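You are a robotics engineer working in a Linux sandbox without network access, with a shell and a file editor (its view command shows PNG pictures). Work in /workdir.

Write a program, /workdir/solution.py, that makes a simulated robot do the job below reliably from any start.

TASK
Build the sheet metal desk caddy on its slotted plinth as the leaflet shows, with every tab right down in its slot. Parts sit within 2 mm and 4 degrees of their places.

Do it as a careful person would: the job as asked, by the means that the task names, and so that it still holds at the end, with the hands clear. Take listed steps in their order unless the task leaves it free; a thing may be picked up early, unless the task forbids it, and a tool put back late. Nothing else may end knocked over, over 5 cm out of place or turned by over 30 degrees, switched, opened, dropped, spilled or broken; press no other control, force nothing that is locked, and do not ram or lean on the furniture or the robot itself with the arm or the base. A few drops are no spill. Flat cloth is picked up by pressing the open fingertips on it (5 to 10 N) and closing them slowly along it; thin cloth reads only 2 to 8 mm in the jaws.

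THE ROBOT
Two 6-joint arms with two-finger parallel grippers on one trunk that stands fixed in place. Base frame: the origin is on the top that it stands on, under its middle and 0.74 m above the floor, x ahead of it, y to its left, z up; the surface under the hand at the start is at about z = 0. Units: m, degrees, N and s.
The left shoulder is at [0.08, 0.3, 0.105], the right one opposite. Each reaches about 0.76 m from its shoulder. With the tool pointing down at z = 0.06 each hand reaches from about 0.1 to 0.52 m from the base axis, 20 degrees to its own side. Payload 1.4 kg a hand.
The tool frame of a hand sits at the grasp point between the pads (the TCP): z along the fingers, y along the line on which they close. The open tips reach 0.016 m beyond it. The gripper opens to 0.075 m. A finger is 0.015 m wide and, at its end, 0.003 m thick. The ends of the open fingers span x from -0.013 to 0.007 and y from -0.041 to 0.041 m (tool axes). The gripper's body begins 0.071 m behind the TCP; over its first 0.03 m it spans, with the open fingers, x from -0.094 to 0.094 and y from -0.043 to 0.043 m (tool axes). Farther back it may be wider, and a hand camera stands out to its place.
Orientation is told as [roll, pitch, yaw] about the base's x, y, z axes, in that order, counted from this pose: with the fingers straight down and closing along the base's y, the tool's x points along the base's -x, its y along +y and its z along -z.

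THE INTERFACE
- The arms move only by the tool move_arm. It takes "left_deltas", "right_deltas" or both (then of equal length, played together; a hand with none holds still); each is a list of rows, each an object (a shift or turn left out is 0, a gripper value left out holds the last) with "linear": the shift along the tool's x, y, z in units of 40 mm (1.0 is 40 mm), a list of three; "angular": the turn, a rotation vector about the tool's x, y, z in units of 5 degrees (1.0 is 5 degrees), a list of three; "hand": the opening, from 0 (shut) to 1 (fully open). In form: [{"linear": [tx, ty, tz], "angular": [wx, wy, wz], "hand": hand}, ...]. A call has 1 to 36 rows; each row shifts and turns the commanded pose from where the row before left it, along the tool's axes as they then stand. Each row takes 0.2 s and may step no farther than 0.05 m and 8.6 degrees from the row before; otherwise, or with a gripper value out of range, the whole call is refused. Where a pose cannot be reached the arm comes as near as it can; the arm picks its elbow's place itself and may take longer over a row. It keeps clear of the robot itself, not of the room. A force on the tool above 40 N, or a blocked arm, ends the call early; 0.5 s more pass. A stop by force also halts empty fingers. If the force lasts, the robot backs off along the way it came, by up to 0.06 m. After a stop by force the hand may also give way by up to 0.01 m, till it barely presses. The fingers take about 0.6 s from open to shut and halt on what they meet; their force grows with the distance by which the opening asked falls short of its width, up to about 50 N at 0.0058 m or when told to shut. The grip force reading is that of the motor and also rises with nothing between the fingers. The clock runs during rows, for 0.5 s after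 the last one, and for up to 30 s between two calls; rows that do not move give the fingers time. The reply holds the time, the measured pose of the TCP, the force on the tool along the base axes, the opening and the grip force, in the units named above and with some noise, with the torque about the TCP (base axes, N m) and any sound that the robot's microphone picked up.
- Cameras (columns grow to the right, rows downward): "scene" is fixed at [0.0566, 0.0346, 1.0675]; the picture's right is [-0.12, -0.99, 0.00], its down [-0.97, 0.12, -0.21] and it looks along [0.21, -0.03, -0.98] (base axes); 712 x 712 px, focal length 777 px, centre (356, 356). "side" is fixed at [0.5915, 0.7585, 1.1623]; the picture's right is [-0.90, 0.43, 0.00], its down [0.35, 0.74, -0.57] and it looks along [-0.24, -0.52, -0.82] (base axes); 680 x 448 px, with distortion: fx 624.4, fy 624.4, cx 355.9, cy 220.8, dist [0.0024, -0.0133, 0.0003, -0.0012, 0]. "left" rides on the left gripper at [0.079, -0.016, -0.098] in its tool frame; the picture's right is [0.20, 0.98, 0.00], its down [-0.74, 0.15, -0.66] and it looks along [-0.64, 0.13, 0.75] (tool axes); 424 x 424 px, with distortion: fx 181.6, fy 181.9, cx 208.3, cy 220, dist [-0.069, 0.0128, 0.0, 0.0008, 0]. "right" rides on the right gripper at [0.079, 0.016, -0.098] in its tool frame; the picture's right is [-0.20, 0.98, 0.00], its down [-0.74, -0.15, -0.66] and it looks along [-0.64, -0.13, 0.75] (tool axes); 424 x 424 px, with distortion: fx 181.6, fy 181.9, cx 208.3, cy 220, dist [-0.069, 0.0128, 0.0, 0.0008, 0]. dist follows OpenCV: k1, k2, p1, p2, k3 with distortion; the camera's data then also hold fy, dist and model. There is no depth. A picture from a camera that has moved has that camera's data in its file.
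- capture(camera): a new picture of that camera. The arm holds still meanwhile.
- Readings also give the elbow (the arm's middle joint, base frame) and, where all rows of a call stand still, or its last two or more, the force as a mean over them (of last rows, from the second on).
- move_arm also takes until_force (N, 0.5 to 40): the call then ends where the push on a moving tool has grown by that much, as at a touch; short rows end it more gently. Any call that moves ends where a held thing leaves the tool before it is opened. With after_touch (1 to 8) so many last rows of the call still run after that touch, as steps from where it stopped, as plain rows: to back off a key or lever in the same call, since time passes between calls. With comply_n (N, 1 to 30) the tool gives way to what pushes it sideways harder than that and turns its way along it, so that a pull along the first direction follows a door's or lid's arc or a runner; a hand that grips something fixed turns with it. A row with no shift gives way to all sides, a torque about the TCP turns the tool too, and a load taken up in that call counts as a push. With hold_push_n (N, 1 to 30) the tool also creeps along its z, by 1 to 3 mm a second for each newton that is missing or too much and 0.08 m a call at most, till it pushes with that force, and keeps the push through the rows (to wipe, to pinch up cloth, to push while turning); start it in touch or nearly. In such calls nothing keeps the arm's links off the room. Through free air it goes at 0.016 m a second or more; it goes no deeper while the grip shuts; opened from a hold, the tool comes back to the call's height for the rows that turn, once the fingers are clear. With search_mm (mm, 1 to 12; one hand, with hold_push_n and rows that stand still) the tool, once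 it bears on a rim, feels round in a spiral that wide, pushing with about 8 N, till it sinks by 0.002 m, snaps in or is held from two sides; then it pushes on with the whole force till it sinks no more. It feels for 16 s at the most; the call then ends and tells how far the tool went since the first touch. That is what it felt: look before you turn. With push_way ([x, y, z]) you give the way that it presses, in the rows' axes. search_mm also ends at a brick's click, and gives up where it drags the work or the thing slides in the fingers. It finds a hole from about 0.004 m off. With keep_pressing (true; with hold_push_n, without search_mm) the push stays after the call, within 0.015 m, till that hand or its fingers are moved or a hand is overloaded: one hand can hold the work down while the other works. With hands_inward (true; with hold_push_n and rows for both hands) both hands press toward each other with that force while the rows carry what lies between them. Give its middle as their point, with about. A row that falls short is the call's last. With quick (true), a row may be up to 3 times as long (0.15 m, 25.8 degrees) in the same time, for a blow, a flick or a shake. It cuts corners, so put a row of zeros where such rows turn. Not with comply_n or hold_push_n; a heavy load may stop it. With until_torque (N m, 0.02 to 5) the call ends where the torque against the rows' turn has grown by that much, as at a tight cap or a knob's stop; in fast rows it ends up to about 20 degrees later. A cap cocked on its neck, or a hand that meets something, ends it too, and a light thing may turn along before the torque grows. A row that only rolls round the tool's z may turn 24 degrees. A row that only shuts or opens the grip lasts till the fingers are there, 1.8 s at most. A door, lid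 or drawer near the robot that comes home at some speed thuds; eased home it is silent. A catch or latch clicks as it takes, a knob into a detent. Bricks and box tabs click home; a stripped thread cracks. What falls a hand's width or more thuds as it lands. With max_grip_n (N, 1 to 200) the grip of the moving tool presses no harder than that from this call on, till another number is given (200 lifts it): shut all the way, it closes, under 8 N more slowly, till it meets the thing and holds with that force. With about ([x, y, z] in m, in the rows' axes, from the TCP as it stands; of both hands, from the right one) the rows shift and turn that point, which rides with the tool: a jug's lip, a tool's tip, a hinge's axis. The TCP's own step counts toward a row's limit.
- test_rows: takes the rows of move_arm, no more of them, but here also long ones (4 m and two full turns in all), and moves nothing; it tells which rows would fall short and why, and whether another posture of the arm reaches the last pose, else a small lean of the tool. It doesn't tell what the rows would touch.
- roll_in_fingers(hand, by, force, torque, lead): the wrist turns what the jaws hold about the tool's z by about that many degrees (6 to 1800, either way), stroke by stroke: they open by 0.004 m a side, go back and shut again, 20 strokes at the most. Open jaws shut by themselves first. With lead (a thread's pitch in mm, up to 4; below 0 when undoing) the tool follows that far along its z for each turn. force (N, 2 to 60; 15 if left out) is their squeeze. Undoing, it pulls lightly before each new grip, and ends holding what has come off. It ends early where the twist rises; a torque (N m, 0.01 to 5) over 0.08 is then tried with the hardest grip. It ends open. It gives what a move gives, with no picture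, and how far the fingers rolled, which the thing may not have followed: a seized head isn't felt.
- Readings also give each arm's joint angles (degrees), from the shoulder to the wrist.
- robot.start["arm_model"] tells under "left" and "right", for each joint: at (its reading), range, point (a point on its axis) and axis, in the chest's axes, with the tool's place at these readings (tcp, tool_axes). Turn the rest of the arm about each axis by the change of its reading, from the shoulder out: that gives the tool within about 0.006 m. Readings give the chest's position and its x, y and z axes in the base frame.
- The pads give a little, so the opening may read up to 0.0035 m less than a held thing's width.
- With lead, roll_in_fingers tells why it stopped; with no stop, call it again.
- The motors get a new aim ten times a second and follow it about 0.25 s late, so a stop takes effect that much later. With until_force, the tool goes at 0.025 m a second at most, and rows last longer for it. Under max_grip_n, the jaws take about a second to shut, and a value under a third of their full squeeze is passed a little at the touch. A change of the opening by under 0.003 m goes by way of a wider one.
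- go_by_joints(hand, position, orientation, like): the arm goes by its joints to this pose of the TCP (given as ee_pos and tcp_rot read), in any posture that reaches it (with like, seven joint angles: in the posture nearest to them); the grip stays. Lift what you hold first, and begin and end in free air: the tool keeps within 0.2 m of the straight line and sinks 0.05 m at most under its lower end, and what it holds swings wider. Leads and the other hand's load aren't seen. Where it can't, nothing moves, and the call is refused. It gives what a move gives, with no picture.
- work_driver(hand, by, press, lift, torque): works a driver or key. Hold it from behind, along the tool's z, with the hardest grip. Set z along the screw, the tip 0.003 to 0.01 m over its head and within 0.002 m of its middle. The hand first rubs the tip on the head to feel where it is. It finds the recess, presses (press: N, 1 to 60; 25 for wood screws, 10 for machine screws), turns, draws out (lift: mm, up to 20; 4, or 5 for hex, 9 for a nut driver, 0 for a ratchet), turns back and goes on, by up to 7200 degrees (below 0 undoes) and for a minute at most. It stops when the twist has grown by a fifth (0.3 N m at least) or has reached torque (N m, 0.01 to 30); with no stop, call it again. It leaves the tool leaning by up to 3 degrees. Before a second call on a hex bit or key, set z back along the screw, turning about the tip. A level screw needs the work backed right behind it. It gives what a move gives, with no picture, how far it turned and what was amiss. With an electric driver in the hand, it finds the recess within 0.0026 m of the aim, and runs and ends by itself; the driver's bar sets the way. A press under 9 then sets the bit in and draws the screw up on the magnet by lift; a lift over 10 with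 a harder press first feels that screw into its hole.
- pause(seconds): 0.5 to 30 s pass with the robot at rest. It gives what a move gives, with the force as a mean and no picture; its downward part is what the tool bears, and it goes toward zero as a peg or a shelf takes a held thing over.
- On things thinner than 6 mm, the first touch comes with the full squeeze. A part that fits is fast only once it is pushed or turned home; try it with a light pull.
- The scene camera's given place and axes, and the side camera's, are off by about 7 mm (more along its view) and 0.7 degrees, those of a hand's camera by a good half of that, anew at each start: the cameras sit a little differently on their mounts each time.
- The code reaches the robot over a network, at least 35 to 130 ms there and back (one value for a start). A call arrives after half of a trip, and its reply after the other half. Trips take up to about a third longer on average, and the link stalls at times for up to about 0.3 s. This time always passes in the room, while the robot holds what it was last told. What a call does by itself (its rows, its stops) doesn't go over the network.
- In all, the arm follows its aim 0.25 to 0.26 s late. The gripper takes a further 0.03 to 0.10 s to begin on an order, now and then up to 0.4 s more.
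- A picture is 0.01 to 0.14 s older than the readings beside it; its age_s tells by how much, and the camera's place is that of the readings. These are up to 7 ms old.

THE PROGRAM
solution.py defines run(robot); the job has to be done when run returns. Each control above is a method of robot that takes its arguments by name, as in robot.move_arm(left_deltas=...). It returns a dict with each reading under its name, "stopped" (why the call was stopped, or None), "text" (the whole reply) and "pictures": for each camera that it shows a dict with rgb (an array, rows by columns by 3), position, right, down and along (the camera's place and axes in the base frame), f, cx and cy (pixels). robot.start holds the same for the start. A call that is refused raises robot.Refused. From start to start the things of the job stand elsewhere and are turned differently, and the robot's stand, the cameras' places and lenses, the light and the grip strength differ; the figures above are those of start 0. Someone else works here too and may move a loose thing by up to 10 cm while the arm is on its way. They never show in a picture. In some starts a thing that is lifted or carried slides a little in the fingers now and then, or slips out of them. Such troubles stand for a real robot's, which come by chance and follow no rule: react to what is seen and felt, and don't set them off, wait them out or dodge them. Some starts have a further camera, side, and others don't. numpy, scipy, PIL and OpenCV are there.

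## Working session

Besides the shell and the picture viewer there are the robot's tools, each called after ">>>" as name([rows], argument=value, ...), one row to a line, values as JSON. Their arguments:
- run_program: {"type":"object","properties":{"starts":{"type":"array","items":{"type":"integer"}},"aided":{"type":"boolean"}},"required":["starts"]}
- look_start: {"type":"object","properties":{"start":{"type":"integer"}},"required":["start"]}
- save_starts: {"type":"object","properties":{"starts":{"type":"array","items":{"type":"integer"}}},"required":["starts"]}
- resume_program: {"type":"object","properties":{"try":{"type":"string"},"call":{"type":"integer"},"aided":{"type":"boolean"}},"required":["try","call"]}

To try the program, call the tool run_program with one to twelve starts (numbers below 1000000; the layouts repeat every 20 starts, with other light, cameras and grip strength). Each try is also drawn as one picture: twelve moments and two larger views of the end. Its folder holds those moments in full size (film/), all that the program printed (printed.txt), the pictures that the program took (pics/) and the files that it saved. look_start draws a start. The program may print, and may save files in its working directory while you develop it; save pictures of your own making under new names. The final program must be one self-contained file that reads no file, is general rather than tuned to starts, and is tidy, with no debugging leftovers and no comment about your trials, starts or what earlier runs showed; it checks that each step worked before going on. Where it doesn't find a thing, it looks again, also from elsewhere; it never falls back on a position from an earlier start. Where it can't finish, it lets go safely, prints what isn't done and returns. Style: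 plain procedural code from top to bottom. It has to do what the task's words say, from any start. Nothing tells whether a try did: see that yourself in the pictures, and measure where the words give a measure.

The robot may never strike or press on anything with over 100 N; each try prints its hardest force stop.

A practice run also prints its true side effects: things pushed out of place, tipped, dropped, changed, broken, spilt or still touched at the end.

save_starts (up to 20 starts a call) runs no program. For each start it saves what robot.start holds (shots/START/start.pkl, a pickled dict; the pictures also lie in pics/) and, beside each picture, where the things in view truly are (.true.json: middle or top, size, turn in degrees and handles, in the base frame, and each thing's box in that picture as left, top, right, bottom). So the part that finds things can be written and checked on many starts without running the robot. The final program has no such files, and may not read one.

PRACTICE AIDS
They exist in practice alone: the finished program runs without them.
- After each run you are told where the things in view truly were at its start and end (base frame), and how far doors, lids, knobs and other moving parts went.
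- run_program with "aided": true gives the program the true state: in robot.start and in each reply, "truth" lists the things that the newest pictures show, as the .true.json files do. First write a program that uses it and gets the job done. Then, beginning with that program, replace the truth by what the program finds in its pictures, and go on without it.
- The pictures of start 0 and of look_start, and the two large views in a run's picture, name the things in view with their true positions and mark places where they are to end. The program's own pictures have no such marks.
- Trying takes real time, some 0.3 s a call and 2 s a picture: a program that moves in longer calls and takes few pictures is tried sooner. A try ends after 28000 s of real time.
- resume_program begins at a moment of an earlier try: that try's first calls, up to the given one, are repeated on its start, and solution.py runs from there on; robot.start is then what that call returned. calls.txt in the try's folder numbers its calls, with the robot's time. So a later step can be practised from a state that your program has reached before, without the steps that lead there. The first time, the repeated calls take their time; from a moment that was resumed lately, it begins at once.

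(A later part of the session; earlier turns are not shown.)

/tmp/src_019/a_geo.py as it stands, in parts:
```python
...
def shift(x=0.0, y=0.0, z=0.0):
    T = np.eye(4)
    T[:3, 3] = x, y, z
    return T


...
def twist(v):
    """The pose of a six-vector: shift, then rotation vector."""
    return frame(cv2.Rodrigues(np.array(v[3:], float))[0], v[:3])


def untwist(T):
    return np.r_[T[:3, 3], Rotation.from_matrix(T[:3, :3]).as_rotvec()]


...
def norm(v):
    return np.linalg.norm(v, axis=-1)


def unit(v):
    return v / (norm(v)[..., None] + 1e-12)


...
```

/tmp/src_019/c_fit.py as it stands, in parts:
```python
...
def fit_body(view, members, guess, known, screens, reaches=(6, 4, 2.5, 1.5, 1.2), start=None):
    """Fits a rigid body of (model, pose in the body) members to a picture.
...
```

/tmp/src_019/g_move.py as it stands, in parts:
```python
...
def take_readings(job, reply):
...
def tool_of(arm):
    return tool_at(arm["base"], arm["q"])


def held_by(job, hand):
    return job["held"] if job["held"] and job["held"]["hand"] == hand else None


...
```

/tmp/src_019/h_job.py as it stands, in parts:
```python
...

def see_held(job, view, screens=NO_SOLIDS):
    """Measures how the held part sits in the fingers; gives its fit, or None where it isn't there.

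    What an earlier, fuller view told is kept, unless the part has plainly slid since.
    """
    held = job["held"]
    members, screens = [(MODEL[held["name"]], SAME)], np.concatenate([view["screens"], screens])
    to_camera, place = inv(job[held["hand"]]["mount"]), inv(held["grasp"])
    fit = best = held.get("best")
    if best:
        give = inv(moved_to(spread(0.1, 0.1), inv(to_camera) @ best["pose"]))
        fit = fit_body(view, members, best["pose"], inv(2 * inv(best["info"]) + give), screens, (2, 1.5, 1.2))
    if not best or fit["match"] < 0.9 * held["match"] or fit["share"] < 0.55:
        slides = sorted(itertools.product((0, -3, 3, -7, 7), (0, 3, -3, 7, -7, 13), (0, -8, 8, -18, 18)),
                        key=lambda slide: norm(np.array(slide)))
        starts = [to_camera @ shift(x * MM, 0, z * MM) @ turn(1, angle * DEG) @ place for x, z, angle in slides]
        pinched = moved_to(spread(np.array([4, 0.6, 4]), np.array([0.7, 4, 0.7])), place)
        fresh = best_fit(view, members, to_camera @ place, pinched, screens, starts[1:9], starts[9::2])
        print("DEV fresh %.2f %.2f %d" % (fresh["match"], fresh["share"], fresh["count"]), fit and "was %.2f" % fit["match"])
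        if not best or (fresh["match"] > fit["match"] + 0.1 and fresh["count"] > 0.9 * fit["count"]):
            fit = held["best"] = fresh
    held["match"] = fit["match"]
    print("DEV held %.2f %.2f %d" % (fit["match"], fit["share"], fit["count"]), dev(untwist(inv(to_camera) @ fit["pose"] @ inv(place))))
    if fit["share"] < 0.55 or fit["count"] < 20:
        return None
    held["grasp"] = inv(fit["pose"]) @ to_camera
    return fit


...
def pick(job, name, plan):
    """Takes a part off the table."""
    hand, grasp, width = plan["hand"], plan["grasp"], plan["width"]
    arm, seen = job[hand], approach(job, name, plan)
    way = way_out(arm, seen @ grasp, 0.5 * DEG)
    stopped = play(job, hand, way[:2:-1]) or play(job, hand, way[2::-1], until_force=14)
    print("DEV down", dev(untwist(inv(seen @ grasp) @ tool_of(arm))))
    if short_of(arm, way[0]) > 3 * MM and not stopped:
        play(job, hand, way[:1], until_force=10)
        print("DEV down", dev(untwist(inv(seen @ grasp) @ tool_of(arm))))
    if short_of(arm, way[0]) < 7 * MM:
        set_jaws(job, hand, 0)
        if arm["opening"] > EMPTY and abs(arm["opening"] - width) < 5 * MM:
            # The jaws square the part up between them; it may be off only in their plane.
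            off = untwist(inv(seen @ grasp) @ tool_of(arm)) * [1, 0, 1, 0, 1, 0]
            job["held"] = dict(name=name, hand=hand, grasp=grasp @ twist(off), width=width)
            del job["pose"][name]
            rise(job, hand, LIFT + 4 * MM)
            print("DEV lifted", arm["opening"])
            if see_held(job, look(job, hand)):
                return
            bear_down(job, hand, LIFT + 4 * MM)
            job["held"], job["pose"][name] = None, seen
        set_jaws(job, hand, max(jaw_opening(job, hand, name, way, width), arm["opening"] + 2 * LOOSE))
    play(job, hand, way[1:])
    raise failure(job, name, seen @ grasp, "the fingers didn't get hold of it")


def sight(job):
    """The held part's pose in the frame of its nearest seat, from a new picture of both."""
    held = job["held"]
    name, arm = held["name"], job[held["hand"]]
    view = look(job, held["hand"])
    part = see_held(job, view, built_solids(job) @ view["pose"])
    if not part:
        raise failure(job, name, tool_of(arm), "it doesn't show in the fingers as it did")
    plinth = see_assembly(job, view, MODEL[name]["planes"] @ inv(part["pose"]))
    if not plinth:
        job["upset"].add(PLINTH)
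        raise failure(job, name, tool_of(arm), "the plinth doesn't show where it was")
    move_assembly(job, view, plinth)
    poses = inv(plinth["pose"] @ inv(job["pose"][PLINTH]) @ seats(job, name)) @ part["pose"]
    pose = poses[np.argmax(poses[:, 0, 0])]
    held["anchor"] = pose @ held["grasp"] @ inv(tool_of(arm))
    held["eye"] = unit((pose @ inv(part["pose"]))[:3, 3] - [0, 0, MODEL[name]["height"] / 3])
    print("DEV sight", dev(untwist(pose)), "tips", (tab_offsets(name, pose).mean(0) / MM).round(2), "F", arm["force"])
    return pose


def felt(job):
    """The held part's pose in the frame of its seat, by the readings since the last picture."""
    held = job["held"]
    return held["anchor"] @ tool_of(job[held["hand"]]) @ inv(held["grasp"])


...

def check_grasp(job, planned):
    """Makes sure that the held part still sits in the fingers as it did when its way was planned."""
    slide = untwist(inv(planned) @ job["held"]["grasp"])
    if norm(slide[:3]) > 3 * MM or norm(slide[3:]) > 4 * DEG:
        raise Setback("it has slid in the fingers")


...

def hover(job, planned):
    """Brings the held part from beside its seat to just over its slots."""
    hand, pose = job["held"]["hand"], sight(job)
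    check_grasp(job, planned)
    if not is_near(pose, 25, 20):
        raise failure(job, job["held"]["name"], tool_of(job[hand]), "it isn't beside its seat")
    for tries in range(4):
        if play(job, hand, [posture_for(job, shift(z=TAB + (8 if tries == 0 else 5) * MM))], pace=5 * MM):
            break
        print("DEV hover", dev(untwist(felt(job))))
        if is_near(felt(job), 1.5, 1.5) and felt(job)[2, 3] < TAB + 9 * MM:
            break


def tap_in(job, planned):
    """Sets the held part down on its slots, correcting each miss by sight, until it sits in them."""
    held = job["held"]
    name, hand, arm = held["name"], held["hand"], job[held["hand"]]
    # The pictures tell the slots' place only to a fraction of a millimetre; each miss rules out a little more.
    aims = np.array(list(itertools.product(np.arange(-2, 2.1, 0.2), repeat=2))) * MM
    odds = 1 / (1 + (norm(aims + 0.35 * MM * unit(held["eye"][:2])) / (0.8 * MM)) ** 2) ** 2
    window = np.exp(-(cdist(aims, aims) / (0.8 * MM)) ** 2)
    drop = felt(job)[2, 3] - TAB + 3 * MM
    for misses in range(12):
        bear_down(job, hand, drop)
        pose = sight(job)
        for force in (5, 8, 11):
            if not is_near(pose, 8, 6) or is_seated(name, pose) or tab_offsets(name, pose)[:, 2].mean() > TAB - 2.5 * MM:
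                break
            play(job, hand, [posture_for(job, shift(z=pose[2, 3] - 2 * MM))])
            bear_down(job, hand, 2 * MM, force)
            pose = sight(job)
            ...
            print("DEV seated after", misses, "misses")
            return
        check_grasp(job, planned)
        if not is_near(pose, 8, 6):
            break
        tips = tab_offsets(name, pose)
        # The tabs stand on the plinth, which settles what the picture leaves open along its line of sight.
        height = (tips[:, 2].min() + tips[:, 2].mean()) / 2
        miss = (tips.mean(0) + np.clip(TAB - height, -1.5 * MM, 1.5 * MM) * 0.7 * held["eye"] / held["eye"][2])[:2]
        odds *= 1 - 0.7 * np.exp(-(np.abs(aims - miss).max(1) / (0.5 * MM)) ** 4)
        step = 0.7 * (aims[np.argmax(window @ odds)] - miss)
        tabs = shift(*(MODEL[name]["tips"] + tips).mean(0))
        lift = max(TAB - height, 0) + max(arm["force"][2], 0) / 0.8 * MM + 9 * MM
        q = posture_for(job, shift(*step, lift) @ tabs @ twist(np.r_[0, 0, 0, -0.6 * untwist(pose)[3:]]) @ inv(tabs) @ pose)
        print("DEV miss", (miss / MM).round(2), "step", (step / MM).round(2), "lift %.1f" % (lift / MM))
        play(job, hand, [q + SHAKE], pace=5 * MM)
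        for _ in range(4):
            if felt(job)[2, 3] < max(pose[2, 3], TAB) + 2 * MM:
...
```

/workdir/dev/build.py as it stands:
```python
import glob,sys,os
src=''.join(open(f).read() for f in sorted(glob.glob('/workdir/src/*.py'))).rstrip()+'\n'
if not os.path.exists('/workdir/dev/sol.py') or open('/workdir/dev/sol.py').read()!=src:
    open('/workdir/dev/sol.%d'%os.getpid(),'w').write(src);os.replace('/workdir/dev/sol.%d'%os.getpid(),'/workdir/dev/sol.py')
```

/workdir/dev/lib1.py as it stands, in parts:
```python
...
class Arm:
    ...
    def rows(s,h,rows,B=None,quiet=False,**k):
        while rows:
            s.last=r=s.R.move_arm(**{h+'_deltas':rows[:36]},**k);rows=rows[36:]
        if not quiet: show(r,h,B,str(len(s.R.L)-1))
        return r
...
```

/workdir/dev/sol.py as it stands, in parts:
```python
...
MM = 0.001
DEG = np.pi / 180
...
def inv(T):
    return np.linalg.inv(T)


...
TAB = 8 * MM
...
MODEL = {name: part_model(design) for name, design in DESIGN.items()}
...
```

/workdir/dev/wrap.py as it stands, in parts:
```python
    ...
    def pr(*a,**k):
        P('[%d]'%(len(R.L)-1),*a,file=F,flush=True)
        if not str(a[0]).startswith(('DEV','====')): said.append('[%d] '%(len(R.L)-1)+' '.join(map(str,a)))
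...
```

```bash
cd /workdir; python - <<'EOF'
p='/workdir/src/h_job.py';s=open(p).read()
s=s.replace('''    pose = poses[np.argmax(poses[:, 0, 0])]
    held["anchor"] = pose @ held["grasp"] @ inv(tool_of(arm))
    held["eye"] = unit((pose @ inv(part["pose"]))[:3, 3] - [0, 0, MODEL[name]["height"] / 3])
''','''    pose = poses[np.argmax(poses[:, 0, 0])]
    eye = (pose @ inv(part["pose"]))[:3, 3] - [0, 0, MODEL[name]["height"] / 3]
    held["sight line"] = eye / max(eye[2], 0.5 * norm(eye))
    pose = shift(*(-held["too high"] * held["sight line"])) @ pose
    held["anchor"] = pose @ held["grasp"] @ inv(tool_of(arm))
''')
s=s.replace('''    """The held part's pose in the frame of its nearest seat, from a new picture of both."""''','''    """The held part's pose in the frame of its nearest seat, from a new picture of both, less what it seems too high."""''')
s=s.replace('''unit(held["eye"][:2])''','''unit(held["sight line"][:2])''')
s=s.replace('''    drop = felt(job)[2, 3] - TAB + 3 * MM
    for misses in range(12):''','''    drop, levels = felt(job)[2, 3] - TAB + 3 * MM, []
    for misses in range(12):''')
s=s.replace('''        miss = (tips.mean(0) + np.clip(TAB - height, -1.5 * MM, 1.5 * MM) * 0.7 * held["eye"] / held["eye"][2])[:2]
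''','''        allowed = held["too high"]
        if height + allowed > TAB - 2.5 * MM:
            levels.append(height + allowed)
            held["too high"] = np.clip(0.8 * (np.median(levels) - TAB), -1 * MM, 4 * MM)
        miss = (tips.mean(0) - (held["too high"] - allowed) * held["sight line"])[:2]
''')
s=s.replace('''    try:
        hover(job, planned)
        tap_in(job, planned)
    except Setback:
        if job["held"]:
''','''    held["too high"] = 0.0
    try:
        hover(job, planned)
        tap_in(job, planned)
    except Setback:
        if job["held"]:
            held["best"] = None
''')
s=s.replace('''        print("DEV fresh %.2f''','''        for _ in range(2 * has_slid(held["grasp"], inv(fresh["pose"]) @ to_camera)):
            fresh = fit_body(view, members, fresh["pose"], pinched, screens, (3, 2, 1.5, 1.2))
        print("DEV fresh %.2f''')
s=s.replace('''def check_grasp(job, planned):
    """Makes sure that the held part still sits in the fingers as it did when its way was planned."""
    slide = untwist(inv(planned) @ job["held"]["grasp"])
    if norm(slide[:3]) > 3 * MM or norm(slide[3:]) > 4 * DEG:
''','''def check_grasp(job, planned):
    """Makes sure that the held part still sits in the fingers as it did when its way was planned."""
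    if has_slid(planned, job["held"]["grasp"]):
''')
s=s.replace('''def see_held(job, view''','''def has_slid(grasp, later):
    slide = untwist(inv(grasp) @ later)
    return bool(norm(slide[:3]) > 3 * MM or norm(slide[3:]) > 4 * DEG)


def see_held(job, view''')
s=s.replace('''grasp=grasp @ twist(off), width=width)''','''grasp=grasp @ twist(off), width=width, best=None)''').replace('fit = best = held.get("best")','fit = best = held["best"]')
open(p,'w').write(s)
EOF
cat > dev/inject.py <<'EOF'
# practice only: lets go of a carried part on its way, to rehearse the recovery
import numpy as np
def install(sol,R,pr):
    seed=int(abs(R.start['pictures']['scene']['position'][0])*1e6+abs(R.start['left_ee_pos'][2])*1e4);rng=np.random.default_rng(seed)
    names=list(sol.DESIGN);todo=set(rng.choice(names,3,replace=False));pr('DEV inject',seed,todo)
    send=sol.send
    def send2(job,hand,rows,**o):
        h=sol.held_by(job,hand)
        if h and h['name'] in todo and len(rows)>8 and job.get('_travel'):
            todo.discard(h['name']);k=int(rng.uniform(.15,1)*len(rows));rows=[dict(r) for r in rows[:k+2]]
            rows[max(k-2,0)]['hand']=float(min((h['width']+.012)/.075,1))
            sol.take_readings(job,job['robot'].move_arm(**{hand+'_deltas':rows[:36]}))
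            pr('INJECT drop',h['name'],'%d/%d'%(k,len(rows)),(sol.tool_of(job[hand])@sol.inv(h['grasp']))[:3,3].round(3))
            return send(job,hand,[{'hand':0.0},{},{}])
        return send(job,hand,rows,**o)
    sol.send=send2
    travel=sol.travel
    def travel2(job,*a,**k):
        job['_travel']=True
        try: return travel(job,*a,**k)
        finally: job['_travel']=False
    sol.travel=travel2
EOF
python dev/build.py; cd dev; python -c "import sol"; rm -rf ../runs/013* ../runs/014* ../runs/015* ../runs/016_start[012]; df -h /workdir | tail -1
```

```text
/dev/vda        252G  3.7G   78G   5% /
```

>>> run_program(starts=[13,14,15,16])

```text
start 13: the program ran to its end; ended at 912 s after 379 calls; force stops 0; side effects: none; picture: runs/020_start13/film.png
truly, at the start (base frame, m): slotted plinth middle [0.35, -0.157, 0.009], turned -89.0 degrees; tall letter pocket middle [0.344, 0.037, 0.047], turned 156.0 degrees; note pocket middle [0.365, -0.381, 0.029], turned 140.0 degrees; tall pen tube middle [0.196, -0.246, 0.049], turned 34.0 degrees; middle pen tube middle [0.25, 0.147, 0.039], turned 115.0 degrees; short pen tube middle [0.434, -0.47, 0.029], turned 138.0 degrees; clip well middle [0.467, 0.255, 0.016], turned -176.0 degrees; ticket pocket middle [0.333, -0.539, 0.023], turned 80.0 degrees; leaflet middle [0.579, -0.048, 0.133], turned -90.0 degrees; longest green die segment middle [0.403, 0.64, 0.044], turned -90.0 degrees; spacer block middle [0.402, 0.702, 0.035], turned -90.0 degrees
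truly, at the end (base frame, m): slotted plinth middle [0.35, -0.157, 0.009], turned -89.0 degrees; tall letter pocket middle [0.376, -0.099, 0.057], turned -89.0 degrees; note pocket middle [0.381, 0.419, 0.021], turned 115.0 degrees; tall pen tube middle [0.195, -0.247, 0.049], turned 35.0 degrees; middle pen tube middle [0.25, 0.147, 0.039], turned 115.0 degrees; short pen tube middle [0.434, -0.47, 0.029], turned 138.0 degrees; clip well middle [0.487, 0.216, 0.016], turned -90.0 degrees; ticket pocket middle [0.333, -0.539, 0.023], turned 80.0 degrees; longest green die segment middle [0.403, 0.64, 0.044], turned -90.0 degrees; spacer block middle [0.402, 0.702, 0.035], turned -90.0 degrees; middle green die segment middle [0.317, 0.75, 0.044], turned -90.0 degrees
[63] INJECT drop note pocket 20/22 [ 0.269 -0.143  0.086]
[65] The note pocket: it slipped out of the fingers.
[190] The note pocket: its tabs didn't find their slots.
[210] The note pocket: the plinth doesn't show where it was.
[234] The note pocket: the plinth doesn't show where it was.
[237] The note pocket: it slipped out of the fingers.
[275] The note pocket: it doesn't show where it was.
[283] The note pocket: it doesn't stand as it did.
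...
[379] The note pocket: it doesn't show where it was.
[379] Stopped: the note pocket won't go into its seat. Not built in: note pocket, tall pen tube, middle pen tube, short pen tube, clip well, ticket pocket
cpu 378 calls 380

start 14: the program ran to its end; ended at 1707 s after 331 calls; force stops 0; side effects: none; picture: runs/020_start14/film.png
truly, at the start (base frame, m): slotted plinth middle [0.211, -0.128, 0.009], turned 90.0 degrees; tall letter pocket middle [0.164, 0.094, 0.047], turned -133.0 degrees; note pocket middle [0.252, -0.327, 0.029], turned -121.0 degrees; tall pen tube middle [0.328, 0.038, 0.049], turned -22.0 degrees; middle pen tube middle [0.359, 0.177, 0.039], turned 99.0 degrees; short pen tube middle [0.01, -0.175, 0.029], turned -115.0 degrees; clip well middle [0.094, -0.108, 0.016], turned 3.0 degrees; ticket pocket middle [0.34, -0.097, 0.023], turned -104.0 degrees; leaflet middle [0.523, -0.13, 0.133], turned -91.0 degrees; longest green die segment middle [0.302, 0.69, 0.044], turned -90.0 degrees
truly, at the end (base frame, m): slotted plinth middle [0.211, -0.128, 0.009], turned 90.0 degrees; tall letter pocket middle [0.185, -0.186, 0.057], turned 90.0 degrees; note pocket middle [0.233, -0.186, 0.039], turned 90.0 degrees; tall pen tube middle [0.18, -0.116, 0.059], turned -91.0 degrees; middle pen tube middle [0.08, -0.08, 0.016], turned -174.0 degrees; short pen tube middle [0.01, -0.175, 0.029], turned -115.0 degrees; clip well middle [0.096, -0.118, 0.016], turned 7.0 degrees; ticket pocket middle [0.34, -0.097, 0.023], turned -104.0 degrees; leaflet middle [0.523, -0.13, 0.133], turned -91.0 degrees; longest green die segment middle [0.302, 0.69, 0.044], turned -90.0 degrees
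[74] INJECT drop note pocket 26/28 [ 0.3   -0.316  0.048]
[76] The note pocket: it slipped out of the fingers.
[118] The note pocket: it doesn't show where it was.
[122] The note pocket: it doesn't show where it was.
[207] The note pocket: it doesn't show where it was.
[276] INJECT drop tall pen tube 5/7 [0.254 0.021 0.05 ]
[278] The tall pen tube: it slipped out of the fingers.
[322] INJECT drop middle pen tube 17/19 [ 0.187 -0.067  0.042]
[324] The middle pen tube: it slipped out of the fingers.
[331] Stopped: no grasp takes the middle pen tube to its seat. Not built in: middle pen tube, short pen tube, clip well, ticket pocket
cpu 1233 calls 332

start 15: the program ran to its end; ended at 721 s after 436 calls; force stops 0; side effects: none; picture: runs/020_start15/film.png
truly, at the start (base frame, m): slotted plinth middle [0.324, 0.019, 0.009], turned -62.0 degrees; tall letter pocket middle [0.294, 0.487, 0.047], turned 49.0 degrees; note pocket middle [0.265, -0.262, 0.029], turned 74.0 degrees; tall pen tube middle [0.133, -0.187, 0.049], turned -20.0 degrees; middle pen tube middle [0.201, 0.18, 0.039], turned -108.0 degrees; short pen tube middle [0.441, -0.221, 0.029], turned -32.0 degrees; clip well middle [0.144, 0.218, 0.016], turned -82.0 degrees; ticket pocket middle [0.355, -0.156, 0.023], turned -167.0 degrees; leaflet middle [0.577, 0.089, 0.133], turned -88.0 degrees
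truly, at the end (base frame, m): slotted plinth middle [0.331, 0.025, 0.009], turned -58.0 degrees; tall letter pocket middle [0.323, 0.088, 0.057], turned -58.0 degrees; note pocket middle [0.282, 0.062, 0.039], turned -58.0 degrees; tall pen tube middle [0.364, 0.031, 0.059], turned -58.0 degrees; middle pen tube middle [0.383, 0.001, 0.049], turned -58.0 degrees; short pen tube middle [0.402, -0.03, 0.039], turned -58.0 degrees; clip well middle [0.32, -0.004, 0.026], turned -58.0 degrees; ticket pocket middle [0.348, -0.053, 0.033], turned -59.0 degrees
[76] INJECT drop note pocket 2/4 [ 0.255 -0.21   0.031]
[78] The note pocket: it slipped out of the fingers.
[87] The note pocket: it doesn't stand as it did.
[274] INJECT drop clip well 6/8 [0.277 0.255 0.038]
[276] The clip well: it slipped out of the fingers.
[332] The clip well: it doesn't show in the fingers as it did.
[360] INJECT drop ticket pocket 15/17 [ 0.338 -0.085  0.044]
[362] The ticket pocket: it slipped out of the fingers.
[435] The caddy is built.
cpu 190 calls 437

start 16: the program ran to its end; ended at 103 s after 38 calls; force stops 0; side effects: none; picture: runs/020_start16/film.png
truly, at the start (base frame, m): slotted plinth middle [0.329, -0.16, 0.009], turned 62.0 degrees; tall letter pocket middle [0.119, 0.02, 0.047], turned 28.0 degrees; note pocket middle [0.285, 0.052, 0.029], turned 51.0 degrees; tall pen tube middle [0.447, -0.51, 0.049], turned -138.0 degrees; middle pen tube middle [0.456, 0.128, 0.039], turned 135.0 degrees; short pen tube middle [0.416, 0.029, 0.029], turned 28.0 degrees; clip well middle [0.494, 0.257, 0.016], turned -54.0 degrees; ticket pocket middle [0.216, -0.352, 0.023], turned 79.0 degrees; leaflet middle [0.615, -0.06, 0.133], turned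 -93.0 degrees; end stop middle [0.318, 0.728, 0.047], turned -90.0 degrees
truly, at the end (base frame, m): slotted plinth middle [0.329, -0.16, 0.009], turned 62.0 degrees; tall letter pocket middle [0.085, 0.083, 0.021], turned 18.0 degrees; note pocket middle [0.285, 0.052, 0.029], turned 51.0 degrees; tall pen tube middle [0.447, -0.51, 0.049], turned -138.0 degrees; middle pen tube middle [0.456, 0.128, 0.039], turned 135.0 degrees; short pen tube middle [0.416, 0.029, 0.029], turned 28.0 degrees; clip well middle [0.494, 0.257, 0.016], turned -54.0 degrees; ticket pocket middle [0.216, -0.352, 0.023], turned 79.0 degrees; end stop middle [0.318, 0.728, 0.047], turned -90.0 degrees; longest green die segment middle [0.403, 0.74, 0.044], turned -90.0 degrees
[29] INJECT drop tall letter pocket 3/5 [ 0.164 -0.073  0.069]
[31] The tall letter pocket: it slipped out of the fingers.
[38] Stopped: no grasp takes the tall letter pocket to its seat. Not built in: tall letter pocket, note pocket, tall pen tube, middle pen tube, short pen tube, clip well, ticket pocket
cpu 43 calls 39
```

```bash
cd /workdir; f(){ awk -F'[][]' -v a=$2 -v b=$3 '$2>=a && $2<=b' runs/$1/dev.txt | grep -v "DEV   fit\|DEV   bear\|DEV   up\|DEV   choice\|DEV hover\|DEV travel\|DEV gap" | cut -c1-170; }; f 020_start13 60 116 | grep -v " old "; echo; f 020_start13 186 290 | grep -v " old " | head -70
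```

```text
[61] DEV lifted 0.0009
[62] DEV fresh 0.97 1.00 149 None
[62] DEV held 0.97 1.00 149 [0.37 0.08 0.42 0.08 0.1  0.43]
[62] DEV stage 2 1 0.7333374
[62] DEV plan note pocket right 0.002 [  25.3    19.57   44.2   -12.02   -0.08 -179.17] True [ 0.325 -0.099  0.018] 0.7 t 98.7
[63] INJECT drop note pocket 20/22 [ 0.269 -0.143  0.086]
[64] DEV slipped at [ 0.2764 -0.1745  0.1301] 106.0
[65] The note pocket: it slipped out of the fingers.
[67] DEV note note pocket scene new False False
[67] DEV note tall pen tube scene new None None
[67] DEV inspect note pocket [ 0.22  -0.206  0.025]
[69] DEV note note pocket right new False False
[71] DEV note note pocket right new False False
[71] DEV lying [ 0.2199 -0.21    0.0187] 0.97
[71] DEV lies [ 0.2051 -0.2238  0.0214] [ 0.   -1.   -0.02] [[ 0.2205 -0.2095  0.0211]]
[72] DEV stage 2 3 3.3434867366454437
[72] DEV plan note pocket left 0.002 [-42.   -18.2   41.5   46.72 -46.72  80.93] True [ 0.325 -0.099  0.018] 3.3 t 149.9
[74] DEV pick [ 2.33 -1.99 -3.14 -0.17 -0.33 -1.  ]
[76] DEV down [ 1.57  0.67 -0.78 -0.04  0.47 -0.02]
[78] DEV lifted 0.0011
[79] DEV fresh 0.85 0.94 216 None
[79] DEV held 0.85 0.94 216 [ 0.97  0.59  0.14 -0.31 -0.03  0.21]
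[79] DEV stage 2 1 0.6293907
[79] DEV plan note pocket left 0.002 [-41.41 -19.39  41.59  46.04 -46.65  81.11] True [ 0.325 -0.099  0.018] 0.6 t 163.6
[81] DEV fresh 0.69 0.85 194 was 0.65
[81] DEV held 0.65 0.85 195 [-0.53 -0.16  0.2  -0.12  0.66  0.14]
[81] DEV asm 0.40 0.60 133 [ 0.34  4.05  1.24 -0.1   0.11  0.37]
[81] DEV sight [  1.47 -15.03  26.9   -0.54  -0.65  -0.41] tips [  1.55 -15.11  26.92] F [ 0.5 -4.2  0.3]
[87] DEV fresh 0.66 0.75 172 was 0.57
[87] DEV held 0.57 0.79 180 [ 0.64  0.09 -0.29 -0.03 -0.77 -0.34]
[87] DEV asm 0.45 0.57 131 [-2.85 -1.59  0.38 -0.22  0.62  0.27]
[87] DEV sight [ 4.02  1.43  9.54  2.09 -1.54  0.37] tips [4.25 1.73 9.48] F [-0.5 -0.5  2.4]
[87] DEV miss [4.37 2.74] step [-3.06 -1.64] lift 12.0
[97] DEV held 0.59 0.79 181 [-0.14  0.06  0.22  0.15 -0.22  0.22]
[97] DEV asm 0.43 0.58 123 [ 0.06 -4.32  0.4  -0.01  0.53 -0.65]
[97] DEV sight [-0.48  1.19  8.36  0.22 -0.36  0.29] tips [-0.42  1.22  8.36] F [ 0.8 -1.9  2.9]
[97] DEV miss [-0.41  1.28] step [ 0.29 -0.75] lift 12.6
[106] DEV held 0.58 0.79 181 [-0.23  0.02 -0.17 -0.09  0.35  0.1 ]
[106] DEV asm 0.46 0.60 124 [-1.28 -0.57  0.77  0.04  0.55  0.08]
[106] DEV sight [ 0.33  1.31  8.31 -0.04 -0.12  0.31] tips [0.36 1.3  8.31] F [-0.1 -0.9  3.1]
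[106] DEV miss [0.37 1.36] step [-0.26 -0.81] lift 12.9
[115] DEV held 0.59 0.80 184 [ 0.22  0.    0.02 -0.01 -0.11 -0.14]
[115] DEV asm 0.45 0.56 118 [-1.43 -5.05  0.42  0.05  0.54 -0.19]
[115] DEV sight [ 1.48  0.71  8.26  0.45 -0.18  0.25] tips [1.51 0.77 8.25] F [-0.6  0.6  2.5]
[115] DEV miss [1.51 0.75] step [-1.06 -0.39] lift 12.1

[186] DEV held 0.63 0.79 181 [-0.19  0.03  0.1   0.13  0.01  0.13]
[186] DEV asm 0.46 0.61 127 [-0.71 -2.92  0.37 -0.06  0.57  0.09]
[186] DEV sight [ 0.53  0.35  8.15 -0.14 -0.   -0.46] tips [0.52 0.33 8.15] F [0.8 2.  3.5]
[186] DEV miss [0.52 0.31] step [-0.5  -0.08] lift 13.4
[190] The note pocket: its tabs didn't find their slots.
[190] DEV stage 2 1 5.419035
[190] DEV plan note pocket left 0.002 [-41.38 -19.83  41.31  46.01 -46.5   81.44] True [ 0.333 -0.101  0.018] 5.4 t 268.8
[192] DEV fresh 0.67 0.85 194 None
[192] DEV held 0.67 0.85 194 [-0.38 -0.31  0.74  0.    0.95 -0.01]
[192] DEV asm 0.47 0.69 181 [-1.3  -3.    1.45  0.15  0.28  0.75]
[192] DEV sight [ 1.95 -8.03 23.99 -1.32 -0.46 -0.89] tips [ 1.98 -8.21 24.03] F [ 0.5 -2.4  0.4]
[200] DEV fresh 0.65 0.76 175 was 0.56
[200] DEV held 0.56 0.75 171 [-0.09 -0.05 -0.04 -0.16 -0.07  0.03]
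[200] DEV asm 0.44 0.56 127 [-3.33 -3.02  0.8  -0.15  0.62 -0.06]
[200] DEV sight [ 3.71  0.01  9.25  1.   -1.22  0.63] tips [3.9  0.15 9.22] F [ 0.1 -0.1  2.4]
[200] DEV miss [4.01 1.17] step [-2.81 -0.54] lift 12.0
[209] DEV held 0.55 0.78 178 [-0.09 -0.02 -0.17 -0.14  0.03 -0.05]
[209] DEV asm 0.42 0.53 113 [-1.11 -5.93  0.42  0.04  0.57 -0.61]
[210] The note pocket: the plinth doesn't show where it was.
[212] DEV assembly [(595, 0.91), (596, 0.92)]
[213] DEV note tall pen tube scene new None None
[213] DEV stage 2 1 10.339376
[213] DEV stage 322 0 10.339376
[213] DEV plan note pocket left 0.002 [-41.76 -20.57  41.08  46.49 -47.38  80.98] True [ 0.326 -0.102  0.018] 10.3 t 298.9
[215] DEV fresh 0.65 0.79 180 None
[215] DEV held 0.65 0.79 180 [ 0.12  0.06  0.07  0.23  0.21 -0.01]
[215] DEV asm 0.40 0.62 129 [-4.67  3.88  1.42 -0.07  0.21  1.13]
[215] DEV sight [  7.04 -13.45  25.87   0.17  -0.2   -1.48] tips [  7.02 -13.43  25.87] F [ 0.3 -0.7  0.4]
[219] DEV held 0.62 0.81 184 [-0.36 -0.04  0.07 -0.03 -0.22  0.22]
[219] DEV asm 0.44 0.56 114 [-1.57 -2.15  0.77  0.03  0.57 -0.74]
[219] DEV sight [-0.35 -4.28  7.57  0.46 -0.34  0.48] tips [-0.28 -4.21  7.55] F [-0.5  0.9  2.7]
[219] DEV miss [-0.42 -5.21] step [0.29 3.93] lift 13.0
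[226] DEV held 0.61 0.76 175 [ 0.43 -0.04 -0.46 -0.44 -0.03 -0.35]
[226] DEV asm 0.44 0.56 119 [-1.64 -6.01  0.56 -0.03  0.55 -0.18]
[226] DEV sight [-3.42  0.85  8.25 -0.24  0.2   1.23] tips [-3.4   0.82  8.25] F [-1.   0.6  3.2]
[226] DEV miss [-3.36  1.07] step [ 2.35 -0.47] lift 13.0
[233] DEV held 0.58 0.78 178 [ 0.02  0.07  0.37  0.35 -0.09  0.17]
[233] DEV asm 0.42 0.52 112 [-1.4  -4.04  0.79 -0.22  0.48  0.11]
[234] The note pocket: the plinth doesn't show where it was.
[235] DEV stopped stopped in row 31 (left hand): the held thing left the tool; the commanded pose is now the measured one
[236] DEV slipped at [0.3414 0.3481 0.2505] 339.1
[237] The note pocket: it slipped out of the fingers.
[239] DEV assembly [(601, 0.92), (603, 0.93)]
[240] DEV note note pocket scene new False False
[240] DEV note tall pen tube scene new None None
[240] DEV note clip well scene new 0.98 0.84 [0.492  0.2013 0.0057]
[240] DEV inspect note pocket [0.444 0.299 0.025]
[242] DEV note note pocket left new False False
[244] DEV note note pocket left new False False
[244] DEV lying [0.4452 0.3121 0.0133] 0.98
[244] DEV lies [0.4251 0.313  0.0211] [-0.01 -1.    0.  ] [[0.4461 0.3132 0.0211]]
[245] DEV stage 2 0 inf
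[245] DEV stage 354 0 inf
[245] DEV stage 2002 10 9.693747610745348
[245] DEV plan note pocket left 0.002 [-42.   -13.44  38.    69.28 -69.28  69.28] False [0.38  0.444 0.02 ] 9.7 t 379.7
[247] DEV pick [-1.67  5.78 -9.45  0.03  0.45  0.17]
[249] DEV pick [-1.19  5.32 -8.88 -0.24  0.61 -0.  ]
[251] DEV down [-1.06 -0.94 -4.95 -0.05 -0.78  0.41]
[252] DEV down [1.3  0.19 1.29 0.19 0.11 0.02]
[254] DEV lifted 0.001
[255] DEV fresh 0.74 0.89 260 None
[255] DEV held 0.74 0.89 260 [0.32 0.57 0.78 0.02 0.21 0.45]
[255] DEV stage 2 0 inf
[255] DEV stage 322 0 inf
[255] DEV stage 1858 13 7.6482673
[255] DEV plan note pocket left 0.002 [-41.44 -12.84  36.92  69.08 -69.6   69.63] False [0.389 0.308 0.02 ] 7.6 t 398.7
[257] DEV held 0.67 0.80 233 [ 0.1   0.06  0.09 -0.04 -0.45 -0.04]
[267] DEV note note pocket scene new False False
[267] DEV note tall pen tube scene new None None
[267] DEV note clip well scene new 0.97 0.84 [0.4919 0.2012 0.0058]
```

View /workdir/runs/020_start13/film.png

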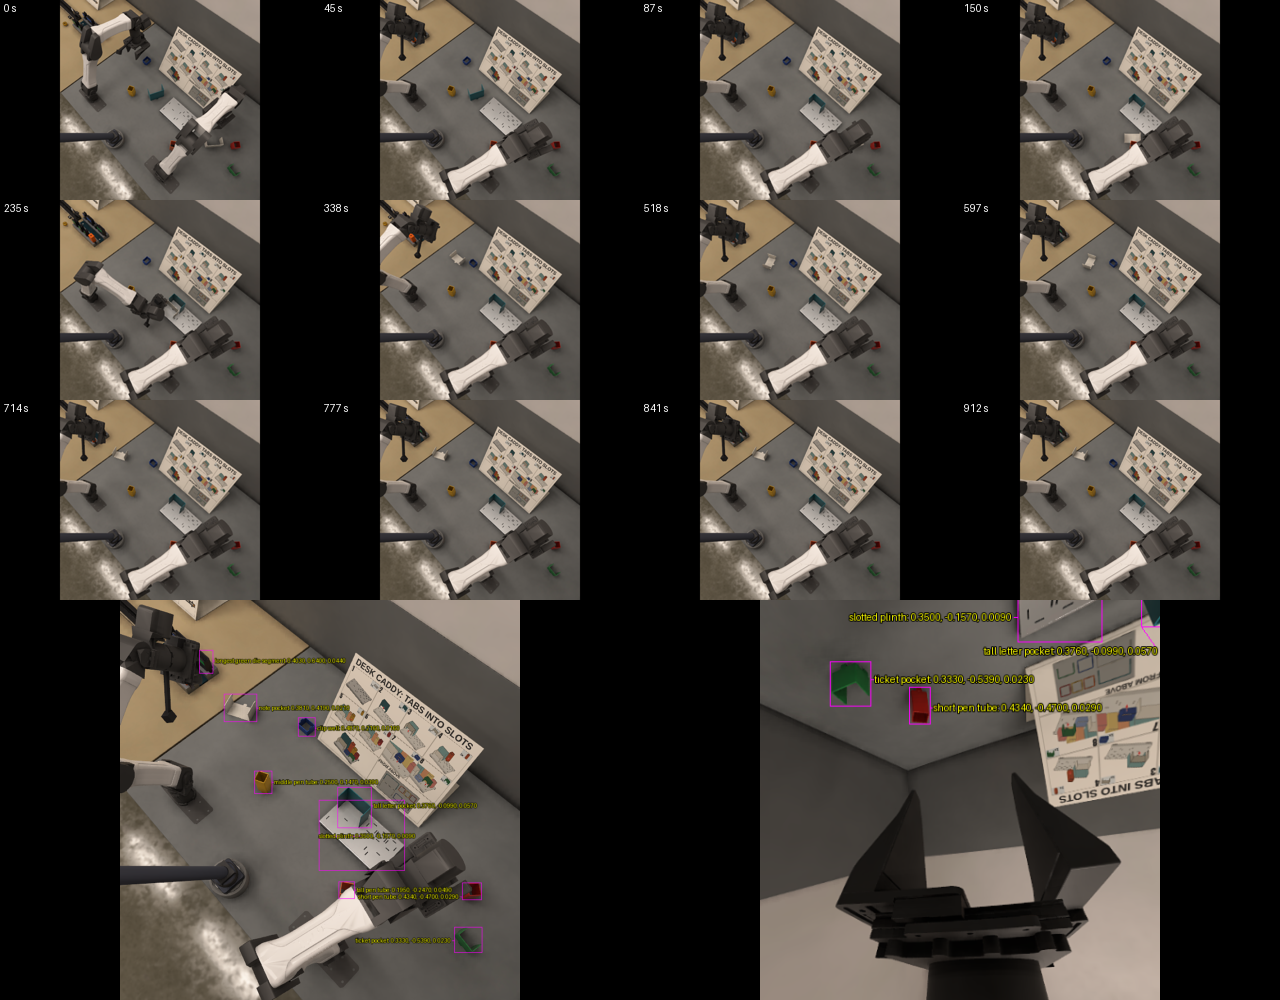

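```bash
cd /workdir && ls && ls dev src && wc -l src/*.py && ls runs | tail -20
```

```text
dev
pics
runs
shots
solution.py
src
start0
v
dev:
__pycache__
build.py
cal.pkl
chk.py
inject.py
kin0.py
lib0.py
lib1.py
mont.py
plinth_mean.npy
rect.py
replay.py
seefit.py
slots.py
sol.py
sum.py
t1.py
t10.py
t11.py
t12.py
t13.py
t14.py
t15.py
t16.py
t17.py
t18.py
t19.py
t2.pkl
t2.py
t20.py
t21.py
t22.py
t23.py
t24.py
t25.py
t26.py
t27.py
t28.py
t29.py
t3.py
t30.py
t31.py
t32.py
t33.py
t34.py
t35.py
t36.py
t4.py
t5.py
t6.py
t7.py
t8.py
t9.py
viz.py
wrap.py

src:
a_geo.py
b_arm.py
c_fit.py
d_find.py
e_room.py
f_plan.py
g_move.py
h_job.py
z_dev.py
   238 src/a_geo.py
   100 src/b_arm.py
   185 src/c_fit.py
   278 src/d_find.py
   188 src/e_room.py
   203 src/f_plan.py
   422 src/g_move.py
   429 src/h_job.py
     4 src/z_dev.py
  2047 total
017_start0
017_start1
017_start2
017_start3
018_start10
018_start11
018_start4
018_start5
018_start6
018_start7
018_start8
018_start9
019_start11
019_start12
019_start7
019_start9
020_start13
020_start14
020_start15
020_start16
```

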